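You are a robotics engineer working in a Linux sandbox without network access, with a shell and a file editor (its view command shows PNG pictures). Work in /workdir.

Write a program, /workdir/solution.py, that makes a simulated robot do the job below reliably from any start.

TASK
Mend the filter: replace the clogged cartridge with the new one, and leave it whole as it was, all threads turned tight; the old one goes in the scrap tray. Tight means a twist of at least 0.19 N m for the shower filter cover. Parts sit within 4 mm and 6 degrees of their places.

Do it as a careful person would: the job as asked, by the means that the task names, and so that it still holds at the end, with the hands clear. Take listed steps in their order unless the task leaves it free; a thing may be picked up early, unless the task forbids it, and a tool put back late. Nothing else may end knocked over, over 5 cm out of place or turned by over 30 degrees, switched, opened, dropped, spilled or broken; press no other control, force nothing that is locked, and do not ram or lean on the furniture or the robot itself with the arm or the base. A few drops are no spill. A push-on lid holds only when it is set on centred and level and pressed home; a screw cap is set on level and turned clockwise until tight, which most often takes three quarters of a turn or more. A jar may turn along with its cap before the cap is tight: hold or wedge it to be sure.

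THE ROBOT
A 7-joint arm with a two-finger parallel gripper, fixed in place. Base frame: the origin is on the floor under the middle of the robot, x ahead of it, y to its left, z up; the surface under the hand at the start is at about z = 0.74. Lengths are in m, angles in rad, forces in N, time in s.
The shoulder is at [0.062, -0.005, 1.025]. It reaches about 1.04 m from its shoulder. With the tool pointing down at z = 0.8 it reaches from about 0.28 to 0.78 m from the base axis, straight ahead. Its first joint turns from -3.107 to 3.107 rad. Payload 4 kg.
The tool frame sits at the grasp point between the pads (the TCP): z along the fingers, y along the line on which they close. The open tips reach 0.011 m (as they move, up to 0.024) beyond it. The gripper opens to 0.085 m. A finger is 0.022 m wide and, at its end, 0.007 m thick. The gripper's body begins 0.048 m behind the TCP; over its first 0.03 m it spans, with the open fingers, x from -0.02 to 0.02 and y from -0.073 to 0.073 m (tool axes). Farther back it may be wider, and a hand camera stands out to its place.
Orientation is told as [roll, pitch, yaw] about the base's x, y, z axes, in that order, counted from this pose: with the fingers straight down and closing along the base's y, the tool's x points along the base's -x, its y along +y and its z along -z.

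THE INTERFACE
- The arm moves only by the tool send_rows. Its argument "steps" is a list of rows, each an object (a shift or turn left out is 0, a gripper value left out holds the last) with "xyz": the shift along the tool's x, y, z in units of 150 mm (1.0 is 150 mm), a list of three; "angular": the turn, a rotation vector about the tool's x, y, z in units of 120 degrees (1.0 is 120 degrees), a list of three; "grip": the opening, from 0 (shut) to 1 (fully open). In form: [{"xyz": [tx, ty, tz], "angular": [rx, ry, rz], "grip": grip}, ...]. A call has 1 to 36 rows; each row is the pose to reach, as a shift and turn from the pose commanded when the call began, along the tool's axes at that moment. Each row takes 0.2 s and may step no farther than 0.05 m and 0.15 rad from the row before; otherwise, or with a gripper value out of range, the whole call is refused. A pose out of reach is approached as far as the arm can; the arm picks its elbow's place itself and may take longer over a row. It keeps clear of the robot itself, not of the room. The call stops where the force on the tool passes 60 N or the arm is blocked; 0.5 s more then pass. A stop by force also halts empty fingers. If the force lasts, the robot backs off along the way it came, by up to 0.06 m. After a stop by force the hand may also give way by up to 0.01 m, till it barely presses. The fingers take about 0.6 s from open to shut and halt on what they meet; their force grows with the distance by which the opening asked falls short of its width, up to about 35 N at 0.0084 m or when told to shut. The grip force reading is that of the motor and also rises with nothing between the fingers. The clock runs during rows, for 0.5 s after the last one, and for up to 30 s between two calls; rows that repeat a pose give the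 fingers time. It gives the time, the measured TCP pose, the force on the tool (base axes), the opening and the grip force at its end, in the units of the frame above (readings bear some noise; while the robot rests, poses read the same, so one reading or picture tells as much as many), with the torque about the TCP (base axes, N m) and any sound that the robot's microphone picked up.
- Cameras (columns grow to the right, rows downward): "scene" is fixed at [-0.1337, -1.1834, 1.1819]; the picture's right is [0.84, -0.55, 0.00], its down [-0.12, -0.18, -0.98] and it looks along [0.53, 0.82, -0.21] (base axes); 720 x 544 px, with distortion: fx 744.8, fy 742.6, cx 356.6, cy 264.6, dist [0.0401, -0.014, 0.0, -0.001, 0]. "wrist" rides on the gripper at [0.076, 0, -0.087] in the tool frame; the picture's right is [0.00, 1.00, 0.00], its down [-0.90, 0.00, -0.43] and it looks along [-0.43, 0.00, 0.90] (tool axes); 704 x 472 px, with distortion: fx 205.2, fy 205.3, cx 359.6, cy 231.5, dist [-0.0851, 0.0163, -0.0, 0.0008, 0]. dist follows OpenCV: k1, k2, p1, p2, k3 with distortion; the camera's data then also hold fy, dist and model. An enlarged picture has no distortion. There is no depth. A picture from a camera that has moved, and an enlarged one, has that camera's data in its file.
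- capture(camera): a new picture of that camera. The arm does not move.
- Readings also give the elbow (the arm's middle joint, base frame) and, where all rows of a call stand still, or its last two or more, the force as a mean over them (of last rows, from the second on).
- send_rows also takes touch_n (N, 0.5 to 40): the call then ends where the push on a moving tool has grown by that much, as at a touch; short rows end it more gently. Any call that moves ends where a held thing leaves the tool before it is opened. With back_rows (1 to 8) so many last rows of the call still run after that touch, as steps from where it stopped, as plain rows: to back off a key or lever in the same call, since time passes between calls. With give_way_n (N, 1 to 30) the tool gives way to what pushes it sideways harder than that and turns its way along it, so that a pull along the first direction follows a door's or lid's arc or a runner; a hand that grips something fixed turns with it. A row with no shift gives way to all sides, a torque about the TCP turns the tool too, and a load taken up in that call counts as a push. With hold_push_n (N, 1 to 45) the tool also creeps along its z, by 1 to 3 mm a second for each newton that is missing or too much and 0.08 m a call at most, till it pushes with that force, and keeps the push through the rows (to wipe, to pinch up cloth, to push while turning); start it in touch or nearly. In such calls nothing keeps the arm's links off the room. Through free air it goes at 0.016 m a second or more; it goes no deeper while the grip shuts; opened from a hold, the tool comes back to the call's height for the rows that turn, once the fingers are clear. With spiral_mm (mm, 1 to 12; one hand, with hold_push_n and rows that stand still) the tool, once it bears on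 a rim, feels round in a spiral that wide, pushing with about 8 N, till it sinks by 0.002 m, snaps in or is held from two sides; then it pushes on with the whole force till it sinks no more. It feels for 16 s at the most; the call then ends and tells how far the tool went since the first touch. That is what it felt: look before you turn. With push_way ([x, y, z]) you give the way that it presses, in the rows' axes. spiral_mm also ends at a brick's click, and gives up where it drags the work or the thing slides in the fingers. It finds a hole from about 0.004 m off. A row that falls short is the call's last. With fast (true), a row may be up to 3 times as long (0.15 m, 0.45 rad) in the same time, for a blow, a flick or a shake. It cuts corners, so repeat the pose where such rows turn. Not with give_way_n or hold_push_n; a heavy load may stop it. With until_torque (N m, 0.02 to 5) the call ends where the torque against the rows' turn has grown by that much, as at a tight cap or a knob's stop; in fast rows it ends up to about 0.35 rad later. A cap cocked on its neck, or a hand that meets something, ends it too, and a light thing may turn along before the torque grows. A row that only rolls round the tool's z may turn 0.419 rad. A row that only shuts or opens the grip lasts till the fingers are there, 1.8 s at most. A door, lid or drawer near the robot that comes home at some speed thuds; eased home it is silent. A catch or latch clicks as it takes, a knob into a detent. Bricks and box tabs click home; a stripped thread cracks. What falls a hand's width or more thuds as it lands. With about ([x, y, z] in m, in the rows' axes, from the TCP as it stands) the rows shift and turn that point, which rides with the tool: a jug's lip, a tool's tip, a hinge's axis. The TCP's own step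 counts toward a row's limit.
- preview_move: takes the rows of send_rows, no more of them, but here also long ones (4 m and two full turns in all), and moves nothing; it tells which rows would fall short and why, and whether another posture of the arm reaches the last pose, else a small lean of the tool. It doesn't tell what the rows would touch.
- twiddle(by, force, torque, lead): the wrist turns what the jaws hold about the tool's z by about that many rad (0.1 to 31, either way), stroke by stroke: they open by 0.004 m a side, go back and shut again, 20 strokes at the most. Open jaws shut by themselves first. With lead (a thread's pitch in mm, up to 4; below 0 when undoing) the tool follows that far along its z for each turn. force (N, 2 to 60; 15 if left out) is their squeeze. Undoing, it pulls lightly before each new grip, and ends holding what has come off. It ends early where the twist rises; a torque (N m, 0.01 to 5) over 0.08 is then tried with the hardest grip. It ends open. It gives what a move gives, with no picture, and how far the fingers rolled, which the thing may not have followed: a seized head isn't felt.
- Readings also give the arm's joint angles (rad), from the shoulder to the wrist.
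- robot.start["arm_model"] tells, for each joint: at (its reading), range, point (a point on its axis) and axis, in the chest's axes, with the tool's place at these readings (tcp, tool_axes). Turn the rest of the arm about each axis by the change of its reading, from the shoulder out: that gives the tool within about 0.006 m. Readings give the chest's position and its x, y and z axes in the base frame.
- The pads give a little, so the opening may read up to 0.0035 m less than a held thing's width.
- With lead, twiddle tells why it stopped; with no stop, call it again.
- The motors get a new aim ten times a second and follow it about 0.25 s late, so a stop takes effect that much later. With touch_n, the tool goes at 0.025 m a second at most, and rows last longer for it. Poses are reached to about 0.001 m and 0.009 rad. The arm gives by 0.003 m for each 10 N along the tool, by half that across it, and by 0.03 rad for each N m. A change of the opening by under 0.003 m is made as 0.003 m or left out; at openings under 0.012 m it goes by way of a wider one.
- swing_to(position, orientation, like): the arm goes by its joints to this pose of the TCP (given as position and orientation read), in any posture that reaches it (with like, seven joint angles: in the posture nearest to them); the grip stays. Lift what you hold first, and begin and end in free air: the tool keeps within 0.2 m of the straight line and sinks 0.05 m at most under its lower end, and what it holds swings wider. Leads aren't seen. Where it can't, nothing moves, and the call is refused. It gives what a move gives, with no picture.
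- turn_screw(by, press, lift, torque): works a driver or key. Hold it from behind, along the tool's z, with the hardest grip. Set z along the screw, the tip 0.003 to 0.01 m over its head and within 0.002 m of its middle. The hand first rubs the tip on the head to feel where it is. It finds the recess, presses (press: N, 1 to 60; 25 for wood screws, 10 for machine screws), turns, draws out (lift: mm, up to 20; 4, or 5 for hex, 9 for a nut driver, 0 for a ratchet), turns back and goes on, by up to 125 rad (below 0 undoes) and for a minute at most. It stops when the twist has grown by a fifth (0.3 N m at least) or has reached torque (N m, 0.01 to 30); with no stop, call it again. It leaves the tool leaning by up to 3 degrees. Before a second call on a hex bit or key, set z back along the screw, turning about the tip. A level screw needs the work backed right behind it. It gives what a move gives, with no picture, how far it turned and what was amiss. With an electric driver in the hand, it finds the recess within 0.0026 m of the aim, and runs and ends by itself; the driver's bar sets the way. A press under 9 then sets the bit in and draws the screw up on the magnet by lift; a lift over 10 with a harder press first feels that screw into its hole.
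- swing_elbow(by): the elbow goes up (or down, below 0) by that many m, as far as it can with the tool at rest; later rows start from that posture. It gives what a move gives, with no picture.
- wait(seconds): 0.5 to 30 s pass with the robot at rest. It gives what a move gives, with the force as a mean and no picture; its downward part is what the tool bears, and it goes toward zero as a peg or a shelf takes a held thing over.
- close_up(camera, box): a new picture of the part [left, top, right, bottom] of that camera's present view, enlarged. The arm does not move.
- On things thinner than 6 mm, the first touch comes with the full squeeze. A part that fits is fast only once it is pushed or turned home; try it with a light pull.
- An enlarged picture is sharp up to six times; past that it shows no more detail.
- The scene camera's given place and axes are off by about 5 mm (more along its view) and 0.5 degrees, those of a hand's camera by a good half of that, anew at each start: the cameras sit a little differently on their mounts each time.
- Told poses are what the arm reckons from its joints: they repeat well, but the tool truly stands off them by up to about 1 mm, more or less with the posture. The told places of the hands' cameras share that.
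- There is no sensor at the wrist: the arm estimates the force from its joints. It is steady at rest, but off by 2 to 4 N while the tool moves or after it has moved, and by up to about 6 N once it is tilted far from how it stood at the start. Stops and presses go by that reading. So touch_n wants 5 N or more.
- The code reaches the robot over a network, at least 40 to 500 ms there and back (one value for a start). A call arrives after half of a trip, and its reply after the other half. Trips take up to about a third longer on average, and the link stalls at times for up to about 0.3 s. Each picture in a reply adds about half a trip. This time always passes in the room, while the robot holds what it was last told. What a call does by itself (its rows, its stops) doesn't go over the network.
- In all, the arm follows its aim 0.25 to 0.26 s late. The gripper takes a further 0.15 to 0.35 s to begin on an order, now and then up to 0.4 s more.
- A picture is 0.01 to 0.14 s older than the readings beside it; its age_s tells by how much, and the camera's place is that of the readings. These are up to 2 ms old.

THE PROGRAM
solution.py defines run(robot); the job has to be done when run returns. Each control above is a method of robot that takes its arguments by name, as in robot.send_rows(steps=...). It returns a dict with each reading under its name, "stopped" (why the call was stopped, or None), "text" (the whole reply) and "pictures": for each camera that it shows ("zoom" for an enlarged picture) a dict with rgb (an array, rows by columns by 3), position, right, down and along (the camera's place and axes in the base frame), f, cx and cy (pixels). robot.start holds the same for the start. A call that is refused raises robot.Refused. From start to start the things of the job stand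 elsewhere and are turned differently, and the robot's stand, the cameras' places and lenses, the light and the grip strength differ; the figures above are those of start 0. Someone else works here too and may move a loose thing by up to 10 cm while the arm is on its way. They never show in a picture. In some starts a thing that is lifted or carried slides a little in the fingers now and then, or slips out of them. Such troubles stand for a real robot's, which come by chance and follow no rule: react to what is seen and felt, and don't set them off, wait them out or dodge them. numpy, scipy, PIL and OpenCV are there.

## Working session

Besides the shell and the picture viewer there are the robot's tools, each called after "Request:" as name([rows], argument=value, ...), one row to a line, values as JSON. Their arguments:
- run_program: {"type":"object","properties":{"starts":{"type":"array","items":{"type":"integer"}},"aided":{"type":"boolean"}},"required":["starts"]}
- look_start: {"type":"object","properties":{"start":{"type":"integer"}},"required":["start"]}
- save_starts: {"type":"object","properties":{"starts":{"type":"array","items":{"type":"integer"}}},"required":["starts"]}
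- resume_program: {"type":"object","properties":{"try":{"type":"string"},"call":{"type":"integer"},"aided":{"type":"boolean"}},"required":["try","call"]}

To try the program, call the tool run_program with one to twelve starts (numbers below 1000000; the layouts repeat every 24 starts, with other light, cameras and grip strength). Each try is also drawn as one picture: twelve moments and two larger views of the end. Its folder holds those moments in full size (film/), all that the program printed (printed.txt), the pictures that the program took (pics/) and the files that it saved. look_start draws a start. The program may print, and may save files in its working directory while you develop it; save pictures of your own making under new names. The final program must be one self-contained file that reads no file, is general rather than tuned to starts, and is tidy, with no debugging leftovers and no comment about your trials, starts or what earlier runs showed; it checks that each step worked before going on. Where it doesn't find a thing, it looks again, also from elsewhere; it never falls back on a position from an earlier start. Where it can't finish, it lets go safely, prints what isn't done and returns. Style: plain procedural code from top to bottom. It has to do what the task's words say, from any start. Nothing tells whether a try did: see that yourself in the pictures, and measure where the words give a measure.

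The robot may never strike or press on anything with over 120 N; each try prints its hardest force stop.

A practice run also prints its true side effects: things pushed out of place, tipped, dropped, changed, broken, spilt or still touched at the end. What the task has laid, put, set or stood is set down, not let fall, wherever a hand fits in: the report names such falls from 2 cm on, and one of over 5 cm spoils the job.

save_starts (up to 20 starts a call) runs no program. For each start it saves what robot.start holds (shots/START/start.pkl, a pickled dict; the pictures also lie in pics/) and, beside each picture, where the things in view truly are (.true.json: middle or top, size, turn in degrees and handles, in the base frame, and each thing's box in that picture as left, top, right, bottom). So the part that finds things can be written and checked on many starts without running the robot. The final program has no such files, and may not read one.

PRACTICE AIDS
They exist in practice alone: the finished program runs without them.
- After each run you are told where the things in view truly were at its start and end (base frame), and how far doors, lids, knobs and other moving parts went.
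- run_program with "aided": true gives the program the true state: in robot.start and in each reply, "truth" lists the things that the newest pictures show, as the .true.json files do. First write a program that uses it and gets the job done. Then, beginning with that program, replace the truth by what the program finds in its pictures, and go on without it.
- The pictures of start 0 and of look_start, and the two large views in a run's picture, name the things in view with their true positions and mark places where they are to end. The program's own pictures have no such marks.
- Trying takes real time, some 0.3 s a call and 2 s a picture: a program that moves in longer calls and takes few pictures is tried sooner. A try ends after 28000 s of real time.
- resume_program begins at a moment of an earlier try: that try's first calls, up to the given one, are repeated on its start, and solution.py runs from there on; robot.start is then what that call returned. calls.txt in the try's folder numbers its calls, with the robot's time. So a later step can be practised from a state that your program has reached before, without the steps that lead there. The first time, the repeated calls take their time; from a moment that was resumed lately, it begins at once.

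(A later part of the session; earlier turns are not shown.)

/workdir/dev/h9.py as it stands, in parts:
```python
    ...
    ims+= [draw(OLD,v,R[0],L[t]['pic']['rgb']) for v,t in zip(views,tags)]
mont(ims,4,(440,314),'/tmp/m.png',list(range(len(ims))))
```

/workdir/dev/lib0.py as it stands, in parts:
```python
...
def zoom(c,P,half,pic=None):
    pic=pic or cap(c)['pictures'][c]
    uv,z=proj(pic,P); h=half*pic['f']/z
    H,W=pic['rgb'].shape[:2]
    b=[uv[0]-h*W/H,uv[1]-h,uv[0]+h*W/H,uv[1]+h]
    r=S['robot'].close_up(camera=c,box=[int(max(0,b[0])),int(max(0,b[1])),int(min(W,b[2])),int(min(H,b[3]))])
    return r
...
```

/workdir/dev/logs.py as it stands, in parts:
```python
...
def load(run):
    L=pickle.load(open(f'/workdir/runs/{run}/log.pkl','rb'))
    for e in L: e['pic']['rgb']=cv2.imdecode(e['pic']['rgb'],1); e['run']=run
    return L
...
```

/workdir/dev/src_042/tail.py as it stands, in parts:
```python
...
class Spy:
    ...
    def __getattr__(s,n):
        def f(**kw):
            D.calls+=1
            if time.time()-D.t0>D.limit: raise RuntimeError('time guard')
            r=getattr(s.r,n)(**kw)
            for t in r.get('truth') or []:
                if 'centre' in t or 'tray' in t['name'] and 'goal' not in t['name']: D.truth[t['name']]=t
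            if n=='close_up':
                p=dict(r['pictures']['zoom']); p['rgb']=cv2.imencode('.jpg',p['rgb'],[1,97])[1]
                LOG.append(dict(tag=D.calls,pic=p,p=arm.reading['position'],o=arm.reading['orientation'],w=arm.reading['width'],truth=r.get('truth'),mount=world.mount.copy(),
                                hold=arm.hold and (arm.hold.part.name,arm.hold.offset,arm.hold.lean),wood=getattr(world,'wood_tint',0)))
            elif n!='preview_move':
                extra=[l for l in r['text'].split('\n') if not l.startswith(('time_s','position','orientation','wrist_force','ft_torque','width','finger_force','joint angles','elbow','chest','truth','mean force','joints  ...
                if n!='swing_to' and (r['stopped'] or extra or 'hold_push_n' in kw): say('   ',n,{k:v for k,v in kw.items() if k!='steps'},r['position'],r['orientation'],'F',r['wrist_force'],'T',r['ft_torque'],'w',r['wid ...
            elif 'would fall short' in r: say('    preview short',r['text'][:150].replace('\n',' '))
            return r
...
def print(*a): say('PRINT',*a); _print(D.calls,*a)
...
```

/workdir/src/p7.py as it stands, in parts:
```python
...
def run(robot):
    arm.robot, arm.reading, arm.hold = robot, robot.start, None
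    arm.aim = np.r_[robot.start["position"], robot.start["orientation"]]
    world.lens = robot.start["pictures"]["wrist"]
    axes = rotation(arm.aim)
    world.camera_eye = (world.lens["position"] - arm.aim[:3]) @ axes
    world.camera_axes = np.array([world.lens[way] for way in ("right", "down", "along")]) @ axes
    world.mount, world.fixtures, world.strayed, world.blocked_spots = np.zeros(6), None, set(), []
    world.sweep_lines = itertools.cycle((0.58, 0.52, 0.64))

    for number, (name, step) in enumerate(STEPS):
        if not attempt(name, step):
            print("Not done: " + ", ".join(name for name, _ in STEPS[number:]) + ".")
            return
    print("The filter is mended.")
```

Request:
run_program(starts=[1000,1003,1005,1010,1012,1015,1017,1019,1021,1022])

```text
start 1000: the program ran to its end; ended at 756 s after 467 calls; force stops 0; side effects: none; picture: runs/042_start1000/film.png
truly, at the start (base frame, m): new cartridge middle [0.51, -0.293, 0.773], turned -51.0 degrees; shower filter cover middle [0.565, -0.1, 0.827], turned -90.0 degrees; scrap tray top [0.57, 0.22, 0.744], turned -90.0 degrees; shower filter housing middle [0.565, -0.1, 0.772], turned -90.0 degrees; leaflet middle [0.713, -0.373, 0.873], turned -87.0 degrees
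truly, at the end (base frame, m): shower filter cover middle [0.565, -0.1, 0.827], turned -106.0 degrees; clogged cartridge middle [0.571, 0.221, 0.777], turned -132.0 degrees; scrap tray top [0.57, 0.22, 0.744], turned -90.0 degrees; shower filter housing middle [0.565, -0.1, 0.772], turned -94.0 degrees; scrap tray middle [0.57, 0.22, 0.755], turned -90.0 degrees
The cover is tightened with 0.94 N m.
The filter is mended.

start 1003: the program ran to its end; ended at 765 s after 460 calls; force stops 0; side effects: none; picture: runs/042_start1003/film.png
truly, at the start (base frame, m): new cartridge middle [0.616, -0.161, 0.773], turned 1.0 degrees; shower filter cover middle [0.665, -0.05, 0.827], turned -90.0 degrees; scrap tray top [0.67, 0.27, 0.744], turned -90.0 degrees; scrap tray middle [0.67, 0.27, 0.755], turned -90.0 degrees; shower filter housing middle [0.665, -0.05, 0.772], turned -90.0 degrees
truly, at the end (base frame, m): shower filter cover middle [0.665, -0.05, 0.827], turned -36.0 degrees; clogged cartridge middle [0.67, 0.271, 0.777], turned -43.0 degrees; scrap tray top [0.67, 0.27, 0.744], turned -90.0 degrees; shower filter housing middle [0.665, -0.05, 0.772], turned -94.0 degrees; scrap tray middle [0.67, 0.27, 0.755], turned -90.0 degrees
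The cover is tightened with 0.73 N m.
The filter is mended.

start 1005: the program ran to its end; ended at 1195 s after 664 calls; force stops 0; side effects: none; picture: runs/042_start1005/film.png
truly, at the start (base frame, m): new cartridge middle [0.625, -0.337, 0.773], turned 11.0 degrees; shower filter cover middle [0.715, -0.1, 0.827], turned -90.0 degrees; scrap tray top [0.72, 0.22, 0.744], turned -90.0 degrees
truly, at the end (base frame, m): shower filter cover middle [0.715, -0.1, 0.827], turned -99.0 degrees; clogged cartridge middle [0.717, 0.221, 0.777], turned -38.0 degrees; scrap tray top [0.72, 0.22, 0.744], turned -90.0 degrees; shower filter housing middle [0.715, -0.1, 0.772], turned -94.0 degrees; scrap tray middle [0.72, 0.22, 0.755], turned -90.0 degrees
Trying to fit the new cartridge: the new cartridge slipped out of the fingers.
Trying to fit the new cartridge: the new cartridge slipped out of the fingers.
Trying to fit the new cartridge: the new cartridge has moved.
The cover is tightened with 0.50 N m.
The filter is mended.

start 1010: the program ran to its end; ended at 871 s after 469 calls; force stops 0; side effects: none; picture: runs/042_start1010/film.png
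truly, at the start (base frame, m): new cartridge middle [0.73, -0.298, 0.773], turned -86.0 degrees; shower filter cover middle [0.715, -0.1, 0.827], turned -90.0 degrees; scrap tray top [0.72, 0.22, 0.744], turned -90.0 degrees; shower filter housing middle [0.715, -0.1, 0.772], turned -90.0 degrees
truly, at the end (base frame, m): shower filter cover middle [0.715, -0.1, 0.827], turned -102.0 degrees; clogged cartridge middle [0.718, 0.222, 0.777], turned -39.0 degrees; scrap tray top [0.72, 0.22, 0.744], turned -90.0 degrees; shower filter housing middle [0.715, -0.1, 0.772], turned -94.0 degrees; scrap tray middle [0.72, 0.22, 0.755], turned -90.0 degrees
The cover is tightened with 0.62 N m.
The filter is mended.

start 1012: the program ran to its end; ended at 836 s after 477 calls; force stops 0; side effects: none; picture: runs/042_start1012/film.png
truly, at the start (base frame, m): new cartridge middle [0.77, 0.113, 0.773], turned 159.0 degrees; shower filter cover middle [0.565, 0.0, 0.827], turned -90.0 degrees; scrap tray top [0.57, 0.32, 0.744], turned -90.0 degrees; shower filter housing middle [0.565, 0.0, 0.772], turned -90.0 degrees; leaflet middle [0.721, -0.275, 0.873], turned -90.0 degrees
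truly, at the end (base frame, m): shower filter cover middle [0.565, 0.0, 0.827], turned -91.0 degrees; clogged cartridge middle [0.57, 0.321, 0.777], turned -134.0 degrees; scrap tray top [0.57, 0.32, 0.744], turned -90.0 degrees; shower filter housing middle [0.565, 0.0, 0.772], turned -94.0 degrees; scrap tray middle [0.57, 0.32, 0.755], turned -90.0 degrees
The cover is tightened with 0.50 N m.
The filter is mended.

start 1015: the program ran to its end; ended at 910 s after 458 calls; force stops 0; side effects: none; picture: runs/042_start1015/film.png
truly, at the start (base frame, m): new cartridge middle [0.596, -0.091, 0.773], turned -49.0 degrees; shower filter cover middle [0.715, -0.05, 0.827], turned -90.0 degrees; scrap tray top [0.72, 0.27, 0.744], turned -90.0 degrees; shower filter housing middle [0.715, -0.05, 0.772], turned -90.0 degrees; leaflet middle [0.86, -0.33, 0.873], turned -86.0 degrees
truly, at the end (base frame, m): shower filter cover middle [0.715, -0.05, 0.827], turned -96.0 degrees; clogged cartridge middle [0.718, 0.271, 0.777], turned -133.0 degrees; scrap tray top [0.72, 0.27, 0.744], turned -90.0 degrees; shower filter housing middle [0.715, -0.05, 0.772], turned -94.0 degrees; scrap tray middle [0.72, 0.27, 0.755], turned -90.0 degrees
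The cover is tightened with 0.76 N m.
The filter is mended.

start 1017: the program ran to its end; ended at 852 s after 489 calls; force stops 0; side effects: none; picture: runs/042_start1017/film.png
truly, at the start (base frame, m): new cartridge middle [0.507, -0.023, 0.773], turned -145.0 degrees; shower filter cover middle [0.615, 0.05, 0.827], turned -90.0 degrees; scrap tray top [0.62, 0.37, 0.744], turned -90.0 degrees; leaflet middle [0.776, -0.238, 0.873], turned -89.0 degrees; shower filter housing middle [0.615, 0.05, 0.772], turned -90.0 degrees
truly, at the end (base frame, m): shower filter cover middle [0.615, 0.05, 0.827], turned -89.0 degrees; clogged cartridge middle [0.621, 0.37, 0.777], turned -135.0 degrees; scrap tray top [0.62, 0.37, 0.744], turned -90.0 degrees; shower filter housing middle [0.615, 0.05, 0.772], turned -94.0 degrees; scrap tray middle [0.62, 0.37, 0.755], turned -90.0 degrees
The cover is tightened with 0.57 N m.
The filter is mended.

start 1019: the program ran to its end; ended at 836 s after 480 calls; force stops 0; side effects: none; picture: runs/042_start1019/film.png
truly, at the start (base frame, m): new cartridge middle [0.607, -0.181, 0.773], turned -103.0 degrees; shower filter cover middle [0.715, 0.05, 0.827], turned -90.0 degrees; scrap tray top [0.72, 0.37, 0.744], turned -90.0 degrees
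truly, at the end (base frame, m): shower filter cover middle [0.715, 0.05, 0.827], turned -100.0 degrees; clogged cartridge middle [0.721, 0.372, 0.777], turned -145.0 degrees; scrap tray top [0.72, 0.37, 0.744], turned -90.0 degrees; shower filter housing middle [0.715, 0.05, 0.772], turned -94.0 degrees; scrap tray middle [0.72, 0.37, 0.755], turned -90.0 degrees
The cover is tightened with 1.01 N m.
The filter is mended.

start 1021: the program ran to its end; ended at 1382 s after 642 calls; force stops 0; side effects: none; picture: runs/042_start1021/film.png
truly, at the start (base frame, m): new cartridge middle [0.535, -0.186, 0.773], turned 17.0 degrees; shower filter cover middle [0.665, -0.1, 0.827], turned -90.0 degrees; scrap tray top [0.67, 0.22, 0.744], turned -90.0 degrees; shower filter housing middle [0.665, -0.1, 0.772], turned -90.0 degrees; scrap tray middle [0.67, 0.22, 0.755], turned -90.0 degrees
truly, at the end (base frame, m): shower filter cover middle [0.665, -0.1, 0.827], turned 82.0 degrees; clogged cartridge middle [0.669, 0.221, 0.777], turned -43.0 degrees; scrap tray top [0.67, 0.22, 0.744], turned -90.0 degrees; shower filter housing middle [0.665, -0.1, 0.772], turned -94.0 degrees; scrap tray middle [0.67, 0.22, 0.755], turned -90.0 degrees
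Trying to set the cover on: the cover slipped out of the fingers.
solution.py:941: UserWarning: Gimbal lock detected. Setting third angle to zero since it is not possible to uniquely determine all angles.
  pose, hold = plan_grip(part, place, targets)
Trying to set the cover on: the cover slipped out of the fingers.
The cover is tightened with 0.68 N m.
The filter is mended.

start 1022: the program ran to its end; ended at 888 s after 466 calls; force stops 0; side effects: none; picture: runs/042_start1022/film.png
truly, at the start (base frame, m): new cartridge middle [0.653, -0.329, 0.773], turned -32.0 degrees; shower filter cover middle [0.715, -0.05, 0.827], turned -90.0 degrees; scrap tray top [0.72, 0.27, 0.744], turned -90.0 degrees; shower filter housing middle [0.715, -0.05, 0.772], turned -90.0 degrees; leaflet middle [0.878, -0.244, 0.873], turned -89.0 degrees
truly, at the end (base frame, m): shower filter cover middle [0.715, -0.05, 0.827], turned -100.0 degrees; clogged cartridge middle [0.722, 0.272, 0.777], turned -133.0 degrees; scrap tray top [0.72, 0.27, 0.744], turned -90.0 degrees; shower filter housing middle [0.715, -0.05, 0.772], turned -94.0 degrees; scrap tray middle [0.72, 0.27, 0.755], turned -90.0 degrees
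The cover is tightened with 0.52 N m.
The filter is mended.
```

View /workdir/runs/042_start1021/film.png

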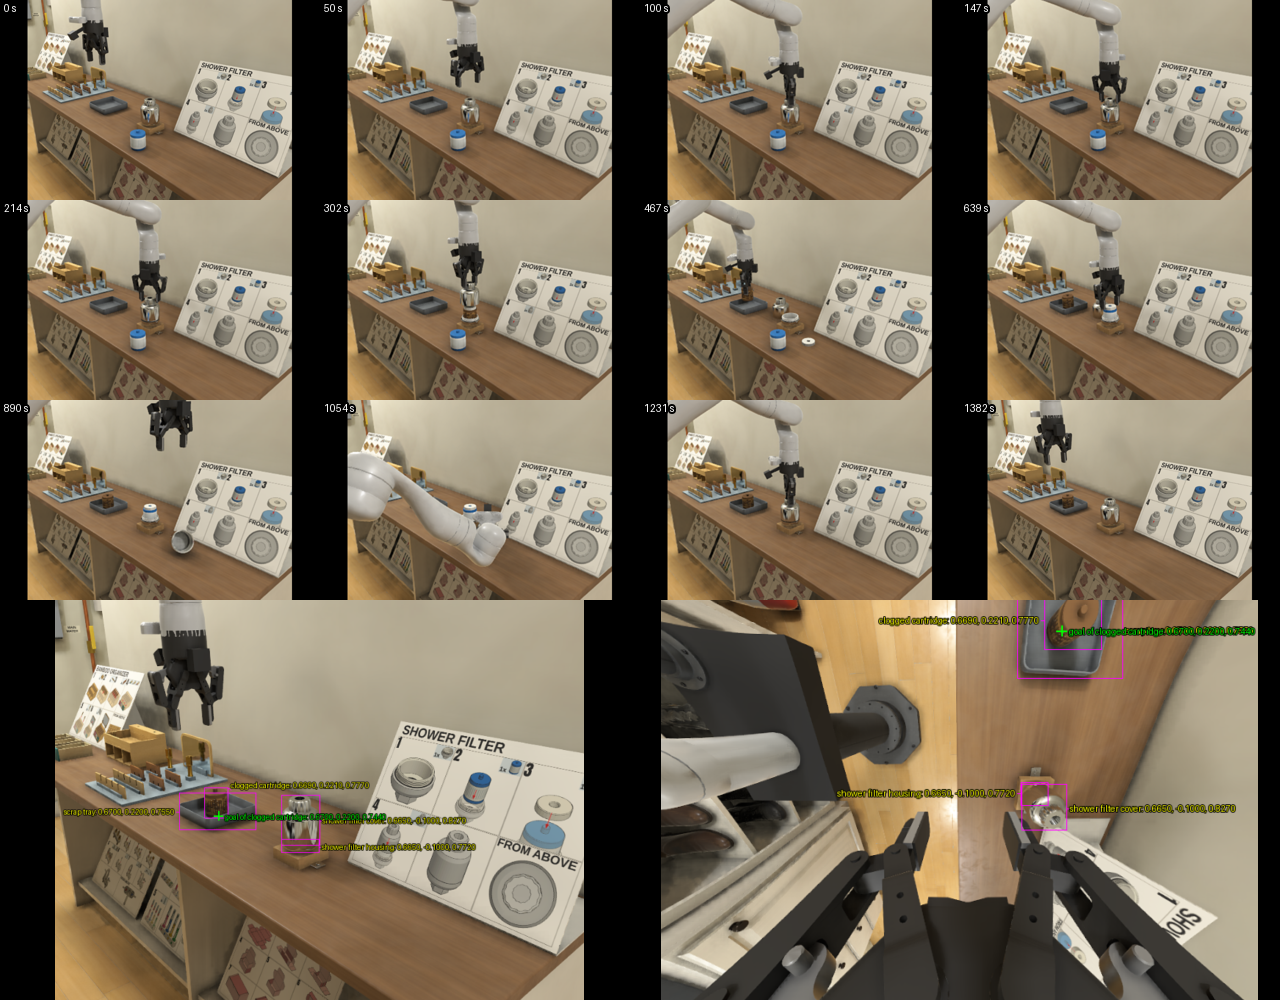

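```bash
cd /workdir; ls runs/042_start1005/pics | wc -l; ls runs/042_start1005/pics | tail -4; cat > dev/inside.py <<'EOF'
import sys,glob,json,cv2,numpy as np
# the last close view of each try in which the filter's axis is near the middle and blue shows: the state just before the cover went on
ims=[]
for d in sys.argv[1:]:
    best=None
    for f in sorted(glob.glob(d+'/pics/*zoom*.png')):
        j=json.load(open(f[:-4]+'.json')); im=cv2.imread(f); h,w=im.shape[:2]
        if j['position'][2]>1.06 or j['along'][2]>-0.5: continue
        c=im[h//5:4*h//5,w//4:3*w//4].astype(int)
        if ((c[...,0]-c[...,2])>50).mean()>0.01: best=(f,im)
    im=cv2.resize(best[1],(352,250)); cv2.putText(im,d.split('start')[-1]+' '+best[0].split('/')[-1][:3],(4,18),0,0.6,(0,255,255),2); ims.append(im)
while len(ims)%5: ims.append(ims[0]*0)
cv2.imwrite('/tmp/m.png',np.vstack([np.hstack(ims[i:i+5]) for i in range(0,len(ims),5)]))
EOF
python dev/inside.py runs/042_start*
```

```text
298
714_zoom.json
714_zoom.png
717_zoom.json
717_zoom.png
```

View /tmp/m.png

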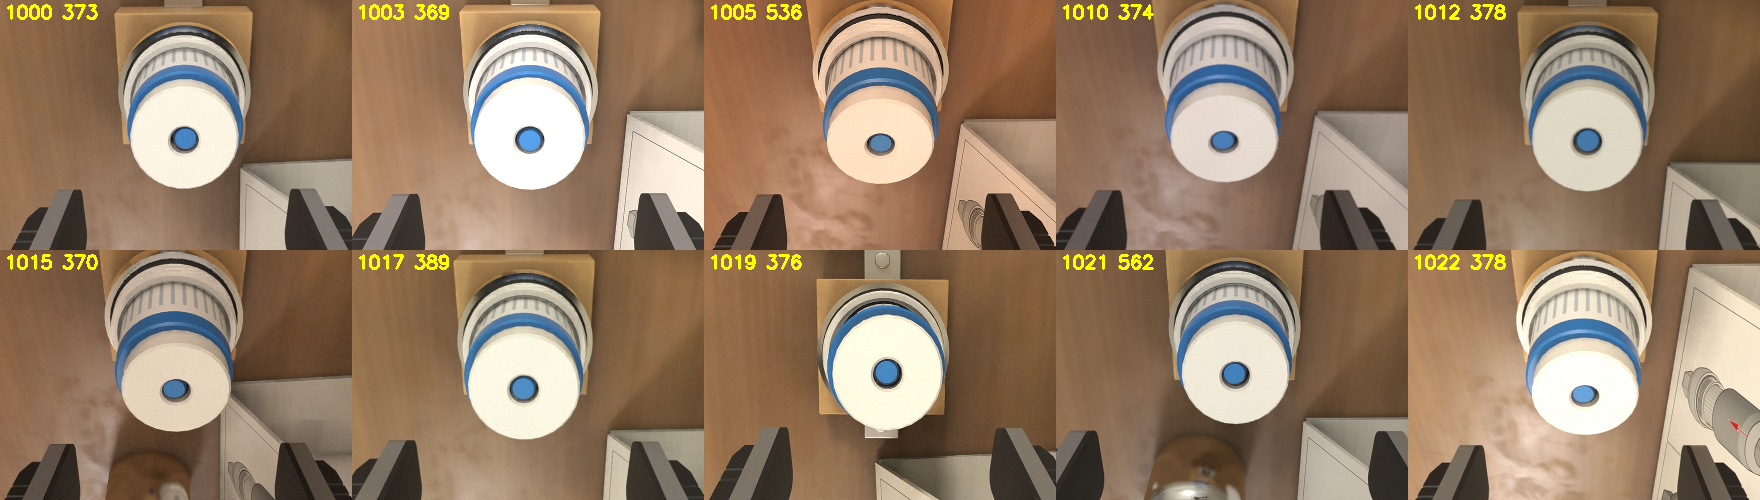

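Request:
run_program(starts=[2400,2401,2403,2405,2406,2408,2410,2412,2415,2418,2420,2423])

```text
start 2400: the program ran to its end; ended at 821 s after 480 calls; force stops 0; side effects: none; picture: runs/043_start2400/film.png
truly, at the start (base frame, m): new cartridge middle [0.517, -0.099, 0.773], turned 66.0 degrees; shower filter cover middle [0.615, -0.05, 0.827], turned -90.0 degrees; scrap tray top [0.62, 0.27, 0.744], turned -90.0 degrees; scrap tray middle [0.62, 0.27, 0.755], turned -90.0 degrees; long divider middle [0.5, 0.615, 0.765], turned -90.0 degrees; short divider middle [0.605, 0.555, 0.765], turned -90.0 degrees
truly, at the end (base frame, m): shower filter cover middle [0.615, -0.05, 0.827], turned -93.0 degrees; clogged cartridge middle [0.619, 0.271, 0.777], turned -44.0 degrees; scrap tray top [0.62, 0.27, 0.744], turned -90.0 degrees; shower filter housing middle [0.615, -0.05, 0.772], turned -94.0 degrees; scrap tray middle [0.62, 0.27, 0.755], turned -90.0 degrees
The cover is tightened with 0.59 N m.
The filter is mended.

start 2401: the program ran to its end; ended at 903 s after 465 calls; force stops 0; side effects: none; picture: runs/043_start2401/film.png
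truly, at the start (base frame, m): new cartridge middle [0.5, 0.017, 0.773], turned -44.0 degrees; shower filter cover middle [0.615, 0.05, 0.827], turned -90.0 degrees; scrap tray top [0.62, 0.37, 0.744], turned -90.0 degrees; leaflet middle [0.772, -0.173, 0.873], turned -89.0 degrees
truly, at the end (base frame, m): shower filter cover middle [0.615, 0.05, 0.827], turned -95.0 degrees; clogged cartridge middle [0.62, 0.372, 0.777], turned -43.0 degrees; scrap tray top [0.62, 0.37, 0.744], turned -90.0 degrees; shower filter housing middle [0.615, 0.05, 0.772], turned -94.0 degrees; scrap tray middle [0.62, 0.37, 0.755], turned -90.0 degrees
The cover is tightened with 0.50 N m.
The filter is mended.

start 2403: the program ran to its end; ended at 918 s after 552 calls; force stops 0; side effects: none; picture: runs/043_start2403/film.png
truly, at the start (base frame, m): new cartridge middle [0.644, -0.258, 0.773], turned 30.0 degrees; shower filter cover middle [0.715, -0.05, 0.827], turned -90.0 degrees; scrap tray top [0.72, 0.27, 0.744], turned -90.0 degrees
truly, at the end (base frame, m): shower filter cover middle [0.715, -0.05, 0.827], turned -99.0 degrees; clogged cartridge middle [0.721, 0.27, 0.777], turned -132.0 degrees; scrap tray top [0.72, 0.27, 0.744], turned -90.0 degrees; shower filter housing middle [0.715, -0.05, 0.772], turned -94.0 degrees; scrap tray middle [0.72, 0.27, 0.755], turned -90.0 degrees
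Trying to screw the cover tight: the cover is not tight yet.
The cover is tightened with 0.50 N m.
The filter is mended.

start 2405: the program ran to its end; ended at 928 s after 476 calls; force stops 0; side effects: none; picture: runs/043_start2405/film.png
truly, at the start (base frame, m): new cartridge middle [0.591, -0.076, 0.773], turned -145.0 degrees; shower filter cover middle [0.615, 0.05, 0.827], turned -90.0 degrees; scrap tray top [0.62, 0.37, 0.744], turned -90.0 degrees; shower filter housing middle [0.615, 0.05, 0.772], turned -90.0 degrees; scrap tray middle [0.62, 0.37, 0.755], turned -90.0 degrees
truly, at the end (base frame, m): shower filter cover middle [0.615, 0.05, 0.827], turned -97.0 degrees; clogged cartridge middle [0.62, 0.37, 0.777], turned -133.0 degrees; scrap tray top [0.62, 0.37, 0.744], turned -90.0 degrees; shower filter housing middle [0.615, 0.05, 0.772], turned -94.0 degrees; scrap tray middle [0.62, 0.37, 0.755], turned -90.0 degrees
The cover is tightened with 0.69 N m.
The filter is mended.

start 2406: the program ran to its end; ended at 835 s after 478 calls; force stops 0; side effects: none; picture: runs/043_start2406/film.png
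truly, at the start (base frame, m): new cartridge middle [0.63, -0.12, 0.773], turned 95.0 degrees; shower filter cover middle [0.665, 0.05, 0.827], turned -90.0 degrees; scrap tray top [0.67, 0.37, 0.744], turned -90.0 degrees; shower filter housing middle [0.665, 0.05, 0.772], turned -90.0 degrees; leaflet middle [0.815, -0.225, 0.873], turned -90.0 degrees
truly, at the end (base frame, m): shower filter cover middle [0.665, 0.05, 0.827], turned -96.0 degrees; clogged cartridge middle [0.67, 0.371, 0.777], turned -133.0 degrees; scrap tray top [0.67, 0.37, 0.744], turned -90.0 degrees; shower filter housing middle [0.665, 0.05, 0.772], turned -94.0 degrees; scrap tray middle [0.67, 0.37, 0.755], turned -90.0 degrees
The cover is tightened with 0.72 N m.
The filter is mended.

start 2408: the program ran to its end; ended at 938 s after 495 calls; force stops 0; side effects: none; picture: runs/043_start2408/film.png
truly, at the start (base frame, m): new cartridge middle [0.625, -0.056, 0.773], turned -122.0 degrees; shower filter cover middle [0.715, 0.05, 0.827], turned -90.0 degrees; scrap tray top [0.72, 0.37, 0.744], turned -90.0 degrees
truly, at the end (base frame, m): shower filter cover middle [0.715, 0.05, 0.827], turned -102.0 degrees; clogged cartridge middle [0.72, 0.369, 0.777], turned -132.0 degrees; scrap tray top [0.72, 0.37, 0.744], turned -90.0 degrees; shower filter housing middle [0.715, 0.05, 0.772], turned -94.0 degrees; scrap tray middle [0.72, 0.37, 0.755], turned -90.0 degrees
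Trying to fit the new cartridge: the fingers did not close on the new cartridge.
The cover is tightened with 0.61 N m.
The filter is mended.

start 2410: the program ran to its end; ended at 1084 s after 730 calls; force stops 0; side effects: none; picture: runs/043_start2410/film.png
truly, at the start (base frame, m): new cartridge middle [0.571, -0.103, 0.773], turned -73.0 degrees; shower filter cover middle [0.665, -0.1, 0.827], turned -90.0 degrees; scrap tray top [0.67, 0.22, 0.744], turned -90.0 degrees; shower filter housing middle [0.665, -0.1, 0.772], turned -90.0 degrees
truly, at the end (base frame, m): shower filter cover middle [0.665, -0.1, 0.827], turned -109.0 degrees; clogged cartridge middle [0.668, 0.22, 0.777], turned -43.0 degrees; scrap tray top [0.67, 0.22, 0.744], turned -90.0 degrees; shower filter housing middle [0.665, -0.1, 0.772], turned -94.0 degrees; scrap tray middle [0.67, 0.22, 0.755], turned -90.0 degrees
Trying to fit the pad: the fingers did not close on the pad.
Trying to screw the cover tight: the cover is not tight yet.
Trying to screw the cover tight: the cover is not tight yet.
The cover is tightened with 0.54 N m.
The filter is mended.

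start 2412: the program ran to its end; ended at 815 s after 485 calls; force stops 0; side effects: none; picture: runs/043_start2412/film.png
truly, at the start (base frame, m): new cartridge middle [0.505, -0.02, 0.773], turned 129.0 degrees; shower filter cover middle [0.615, 0.0, 0.827], turned -90.0 degrees; scrap tray top [0.62, 0.32, 0.744], turned -90.0 degrees; leaflet middle [0.694, -0.282, 0.873], turned -85.0 degrees; shower filter housing middle [0.615, 0.0, 0.772], turned -90.0 degrees
truly, at the end (base frame, m): shower filter cover middle [0.615, 0.0, 0.827], turned -95.0 degrees; clogged cartridge middle [0.618, 0.321, 0.777], turned -40.0 degrees; scrap tray top [0.62, 0.32, 0.744], turned -90.0 degrees; shower filter housing middle [0.615, 0.0, 0.772], turned -94.0 degrees; scrap tray middle [0.62, 0.32, 0.755], turned -90.0 degrees
The cover is tightened with 0.50 N m.
The filter is mended.

start 2415: the program ran to its end; ended at 791 s after 466 calls; force stops 0; side effects: none; picture: runs/043_start2415/film.png
truly, at the start (base frame, m): new cartridge middle [0.462, -0.143, 0.773], turned 6.0 degrees; shower filter cover middle [0.565, 0.0, 0.827], turned -90.0 degrees; scrap tray top [0.57, 0.32, 0.744], turned -90.0 degrees; scrap tray middle [0.57, 0.32, 0.755], turned -90.0 degrees
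truly, at the end (base frame, m): shower filter cover middle [0.565, 0.0, 0.827], turned -92.0 degrees; clogged cartridge middle [0.569, 0.321, 0.777], turned -44.0 degrees; scrap tray top [0.57, 0.32, 0.744], turned -90.0 degrees; shower filter housing middle [0.565, 0.0, 0.772], turned -94.0 degrees; scrap tray middle [0.57, 0.32, 0.755], turned -90.0 degrees
The cover is tightened with 0.66 N m.
The filter is mended.

start 2418: the program ran to its end; ended at 853 s after 493 calls; force stops 0; side effects: none; picture: runs/043_start2418/film.png
truly, at the start (base frame, m): new cartridge middle [0.622, -0.151, 0.773], turned 61.0 degrees; shower filter cover middle [0.715, 0.0, 0.827], turned -90.0 degrees; scrap tray top [0.72, 0.32, 0.744], turned -90.0 degrees; shower filter housing middle [0.715, 0.0, 0.772], turned -90.0 degrees; leaflet middle [0.831, -0.278, 0.873], turned -83.0 degrees
truly, at the end (base frame, m): shower filter cover middle [0.715, 0.0, 0.827], turned -103.0 degrees; clogged cartridge middle [0.72, 0.321, 0.777], turned -134.0 degrees; scrap tray top [0.72, 0.32, 0.744], turned -90.0 degrees; shower filter housing middle [0.715, 0.0, 0.772], turned -94.0 degrees; scrap tray middle [0.72, 0.32, 0.755], turned -90.0 degrees
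The cover is tightened with 0.57 N m.
The filter is mended.

start 2420: the program ran to its end; ended at 744 s after 462 calls; force stops 0; side effects: none; picture: runs/043_start2420/film.png
truly, at the start (base frame, m): new cartridge middle [0.512, -0.273, 0.773], turned 117.0 degrees; shower filter cover middle [0.565, 0.0, 0.827], turned -90.0 degrees; scrap tray top [0.57, 0.32, 0.744], turned -90.0 degrees; scrap tray middle [0.57, 0.32, 0.755], turned -90.0 degrees; short divider middle [0.555, 0.605, 0.765], turned -90.0 degrees; short divider middle [0.605, 0.605, 0.765], turned -90.0 degrees; long divider middle [0.45, 0.665, 0.765], turned -90.0 degrees; long divider middle [0.5, 0.665, 0.765], turned -90.0 degrees; forked post middle [0.66, 0.605, 0.784], turned -50.0 degrees; shower filter housing middle [0.565, 0.0, 0.772], turned -90.0 degrees
truly, at the end (base frame, m): shower filter cover middle [0.565, 0.0, 0.827], turned -98.0 degrees; clogged cartridge middle [0.571, 0.321, 0.777], turned -135.0 degrees; scrap tray top [0.57, 0.32, 0.744], turned -90.0 degrees; shower filter housing middle [0.565, 0.0, 0.772], turned -94.0 degrees; scrap tray middle [0.57, 0.32, 0.755], turned -90.0 degrees
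The cover is tightened with 0.55 N m.
The filter is mended.

start 2423: the program ran to its end; ended at 992 s after 610 calls; force stops 0; side effects: none; picture: runs/043_start2423/film.png
truly, at the start (base frame, m): new cartridge middle [0.636, -0.191, 0.773], turned 5.0 degrees; shower filter cover middle [0.715, -0.05, 0.827], turned -90.0 degrees; scrap tray top [0.72, 0.27, 0.744], turned -90.0 degrees
truly, at the end (base frame, m): shower filter cover middle [0.715, -0.05, 0.827], turned -133.0 degrees; clogged cartridge middle [0.719, 0.27, 0.777], turned -134.0 degrees; scrap tray top [0.72, 0.27, 0.744], turned -90.0 degrees; shower filter housing middle [0.715, -0.05, 0.772], turned -94.0 degrees; scrap tray middle [0.72, 0.27, 0.755], turned -90.0 degrees
Trying to screw the cover tight: the cover is not tight yet.
The cover is tightened with 0.62 N m.
The filter is mended.
```

```bash
cd /workdir; python dev/inside.py runs/043_start*; cp /tmp/m.png /tmp/inside.png; for r in 2408 2410; do echo $r; grep -n swing_to runs/043_start$r/calls.txt | tr '\n' ' '; echo; done; python - <<'EOF'
import cv2,glob,json,numpy as np
rows=[]
for r in ('2408','2410'):
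    d='/workdir/runs/043_start'+r
    C=[l.split() for l in open(d+'/calls.txt')]; C=[c for c in C if c[0].isdigit()]
    sw=[int(c[0]) for c in C if c[3]=='swing_to'][1]
    k=sum(1 for c in C if c[3]=='close_up' and int(c[0])<sw)
    F=sorted(glob.glob(d+'/pics/*zoom.png'))
    ims=[]
    for f in F[k-2:k+4]:
        j=json.load(open(f[:-4]+'.json')); im=cv2.resize(cv2.imread(f),(300,214)); cv2.putText(im,r+' '+f.split('/')[-1][:3],(4,18),0,0.6,(0,255,255),2); ims.append(im); print(r,f.split('/')[-1],np.round(j['position'],3))
    rows.append(np.hstack(ims))
top=cv2.imread('/tmp/inside.png'); top=cv2.resize(top,(1800,round(top.shape[0]*1800/top.shape[1])))
cv2.imwrite('/tmp/m.png',np.vstack([top]+rows))
EOF
```

```text
2408
1:1 12.0 s swing_to 249:249 494.4 s swing_to 
2410
1:1 13.4 s swing_to 303:303 503.9 s swing_to 538:538 846.3 s swing_to 631:631 962.8 s swing_to 
2408 274_zoom.png [0.626 0.023 0.965]
2408 278_zoom.png [0.622 0.023 0.944]
2408 290_zoom.png [0.579 0.289 1.198]
2408 292_zoom.png [ 0.58  -0.072  1.197]
2408 296_zoom.png [0.714 0.054 0.956]
2408 299_zoom.png [0.714 0.13  0.956]
2410 327_zoom.png [ 0.634 -0.16   0.943]
2410 331_zoom.png [ 0.695 -0.19   0.943]
2410 345_zoom.png [0.579 0.134 1.198]
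2410 347_zoom.png [ 0.58  -0.226  1.196]
2410 350_zoom.png [ 0.663 -0.101  0.994]
2410 353_zoom.png [ 0.663 -0.025  0.994]
```

View /tmp/m.png

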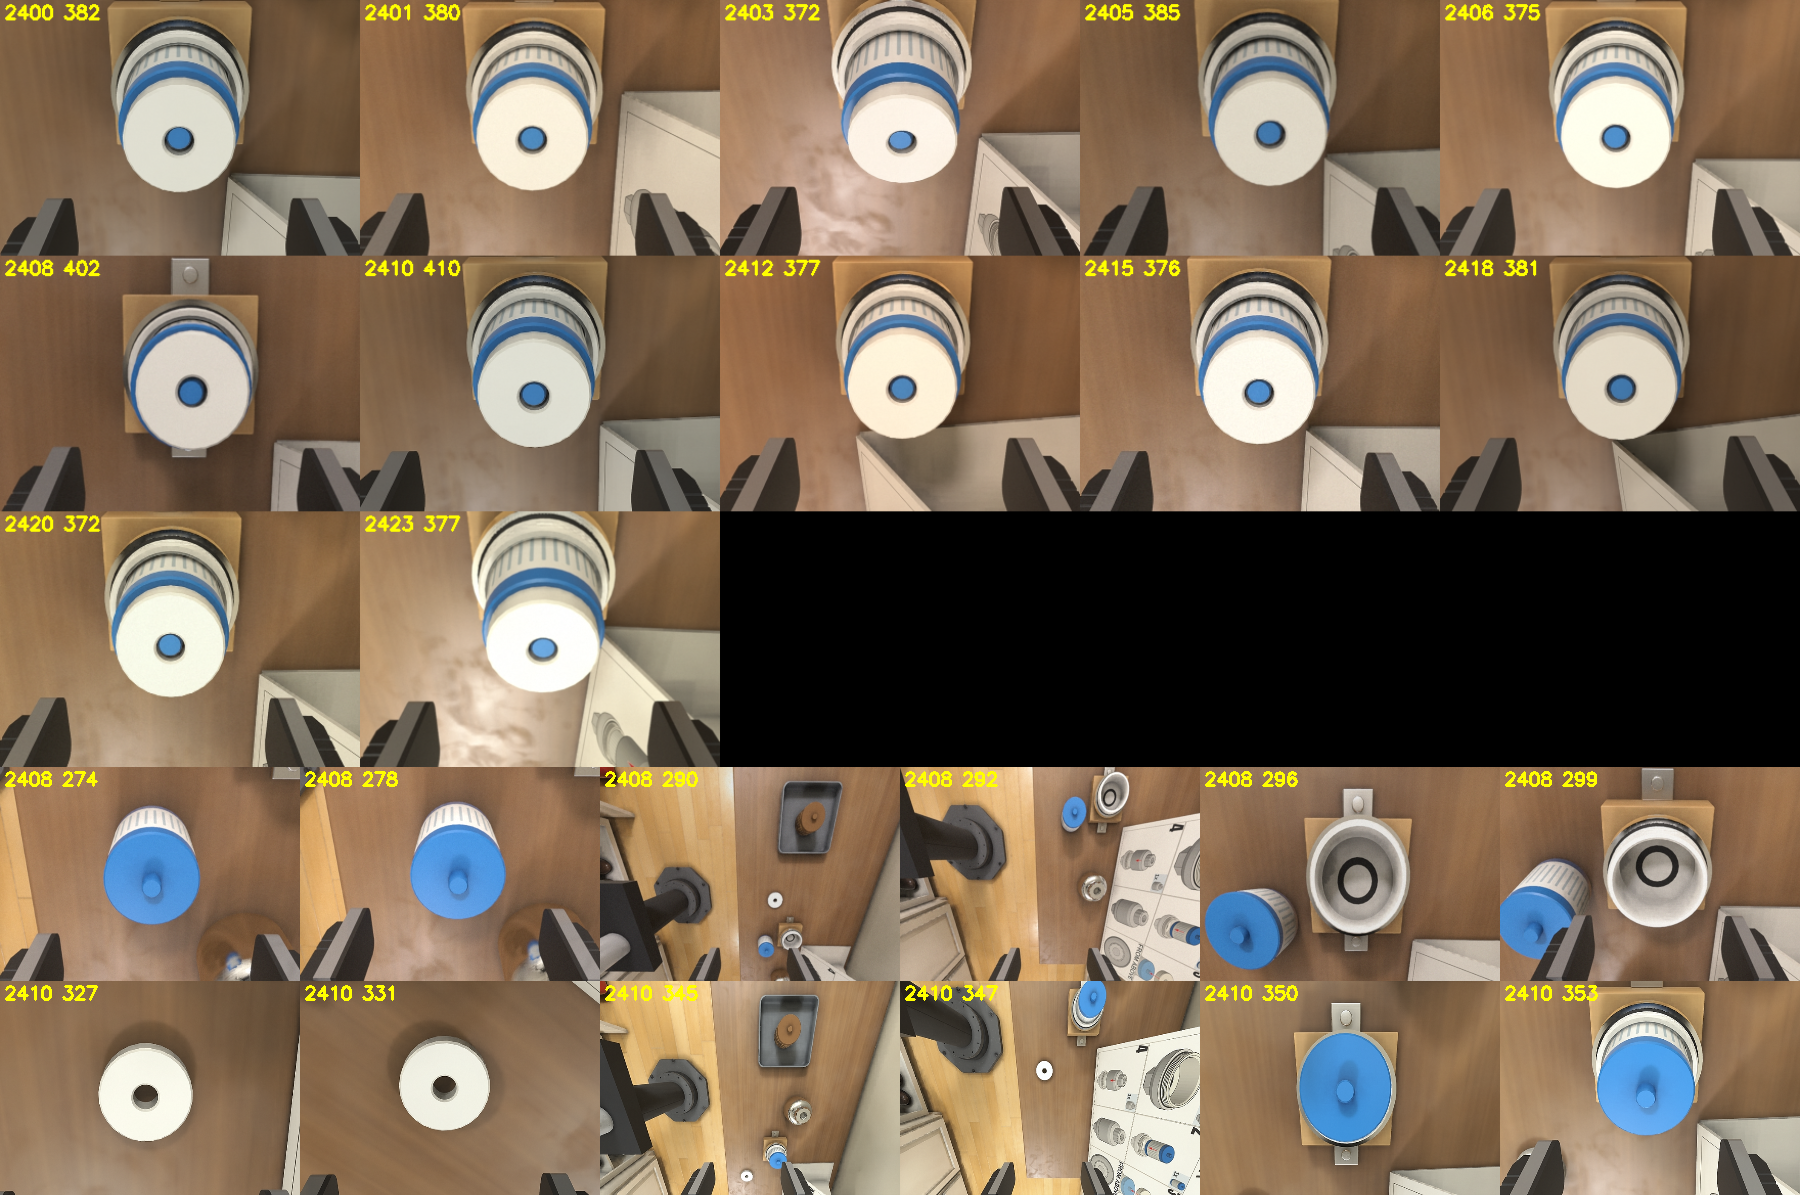

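```bash
cd /workdir; md5sum solution.py runs/042_start1000/solution.py runs/043_start2423/solution.py; grep -nE "truth|open\(|pickle|np\.(save|load)|TODO|debug" solution.py; grep -n "^import\|^from\|print(" solution.py; tail -32 solution.py
```

```text
589d5002a1cd4f73d30bbc36f5203fec  solution.py
589d5002a1cd4f73d30bbc36f5203fec  runs/042_start1000/solution.py
589d5002a1cd4f73d30bbc36f5203fec  runs/043_start2423/solution.py
6:import itertools
7:import math
8:from collections import namedtuple
9:from contextlib import suppress
10:from types import SimpleNamespace
12:import cv2
13:import numpy as np
14:from scipy.optimize import least_squares
15:from scipy.spatial.transform import Rotation
513:def footprint(part, place):
541:    known = sum(widen(footprint(PARTS[name], place)[0], 3) for name, place in world.places.items()) > 0
557:            covered, height = footprint(PARTS[name], place)
1166:    print(f"The cover is tightened with {twists[-2]:.2f} N m.")
1321:            print(f"Trying to {name}: {trouble}.")
1351:            print("Not done: " + ", ".join(name for name, _ in STEPS[number:]) + ".")
1353:    print("The filter is mended.")
            free_hand()
    return False


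STEPS = [("find the parts", survey),
         ("unscrew the cover", unscrew_cover),
         ("set the cover aside", lambda: clear_off(COVER)),
         ("set the pad aside", lambda: clear_off(PAD)),
         ("put the clogged cartridge in the tray", scrap_old_cartridge),
         ("fit the new cartridge", fit_cartridge),
         ("fit the pad", fit_pad),
         ("set the cover on", fit_cover),
         ("screw the cover tight", screw_cover),
         ("see that the clogged cartridge is still in the tray", check_scrap),
         ("move the hand clear", withdraw)]


def run(robot):
    arm.robot, arm.reading, arm.hold = robot, robot.start, None
    arm.aim = np.r_[robot.start["position"], robot.start["orientation"]]
    world.lens = robot.start["pictures"]["wrist"]
    axes = rotation(arm.aim)
    world.camera_eye = (world.lens["position"] - arm.aim[:3]) @ axes
    world.camera_axes = np.array([world.lens[way] for way in ("right", "down", "along")]) @ axes
    world.mount, world.fixtures, world.strayed, world.blocked_spots = np.zeros(6), None, set(), []
    world.sweep_lines = itertools.cycle((0.58, 0.52, 0.64))

    for number, (name, step) in enumerate(STEPS):
        if not attempt(name, step):
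            print("Not done: " + ", ".join(name for name, _ in STEPS[number:]) + ".")
            return
    print("The filter is mended.")
```

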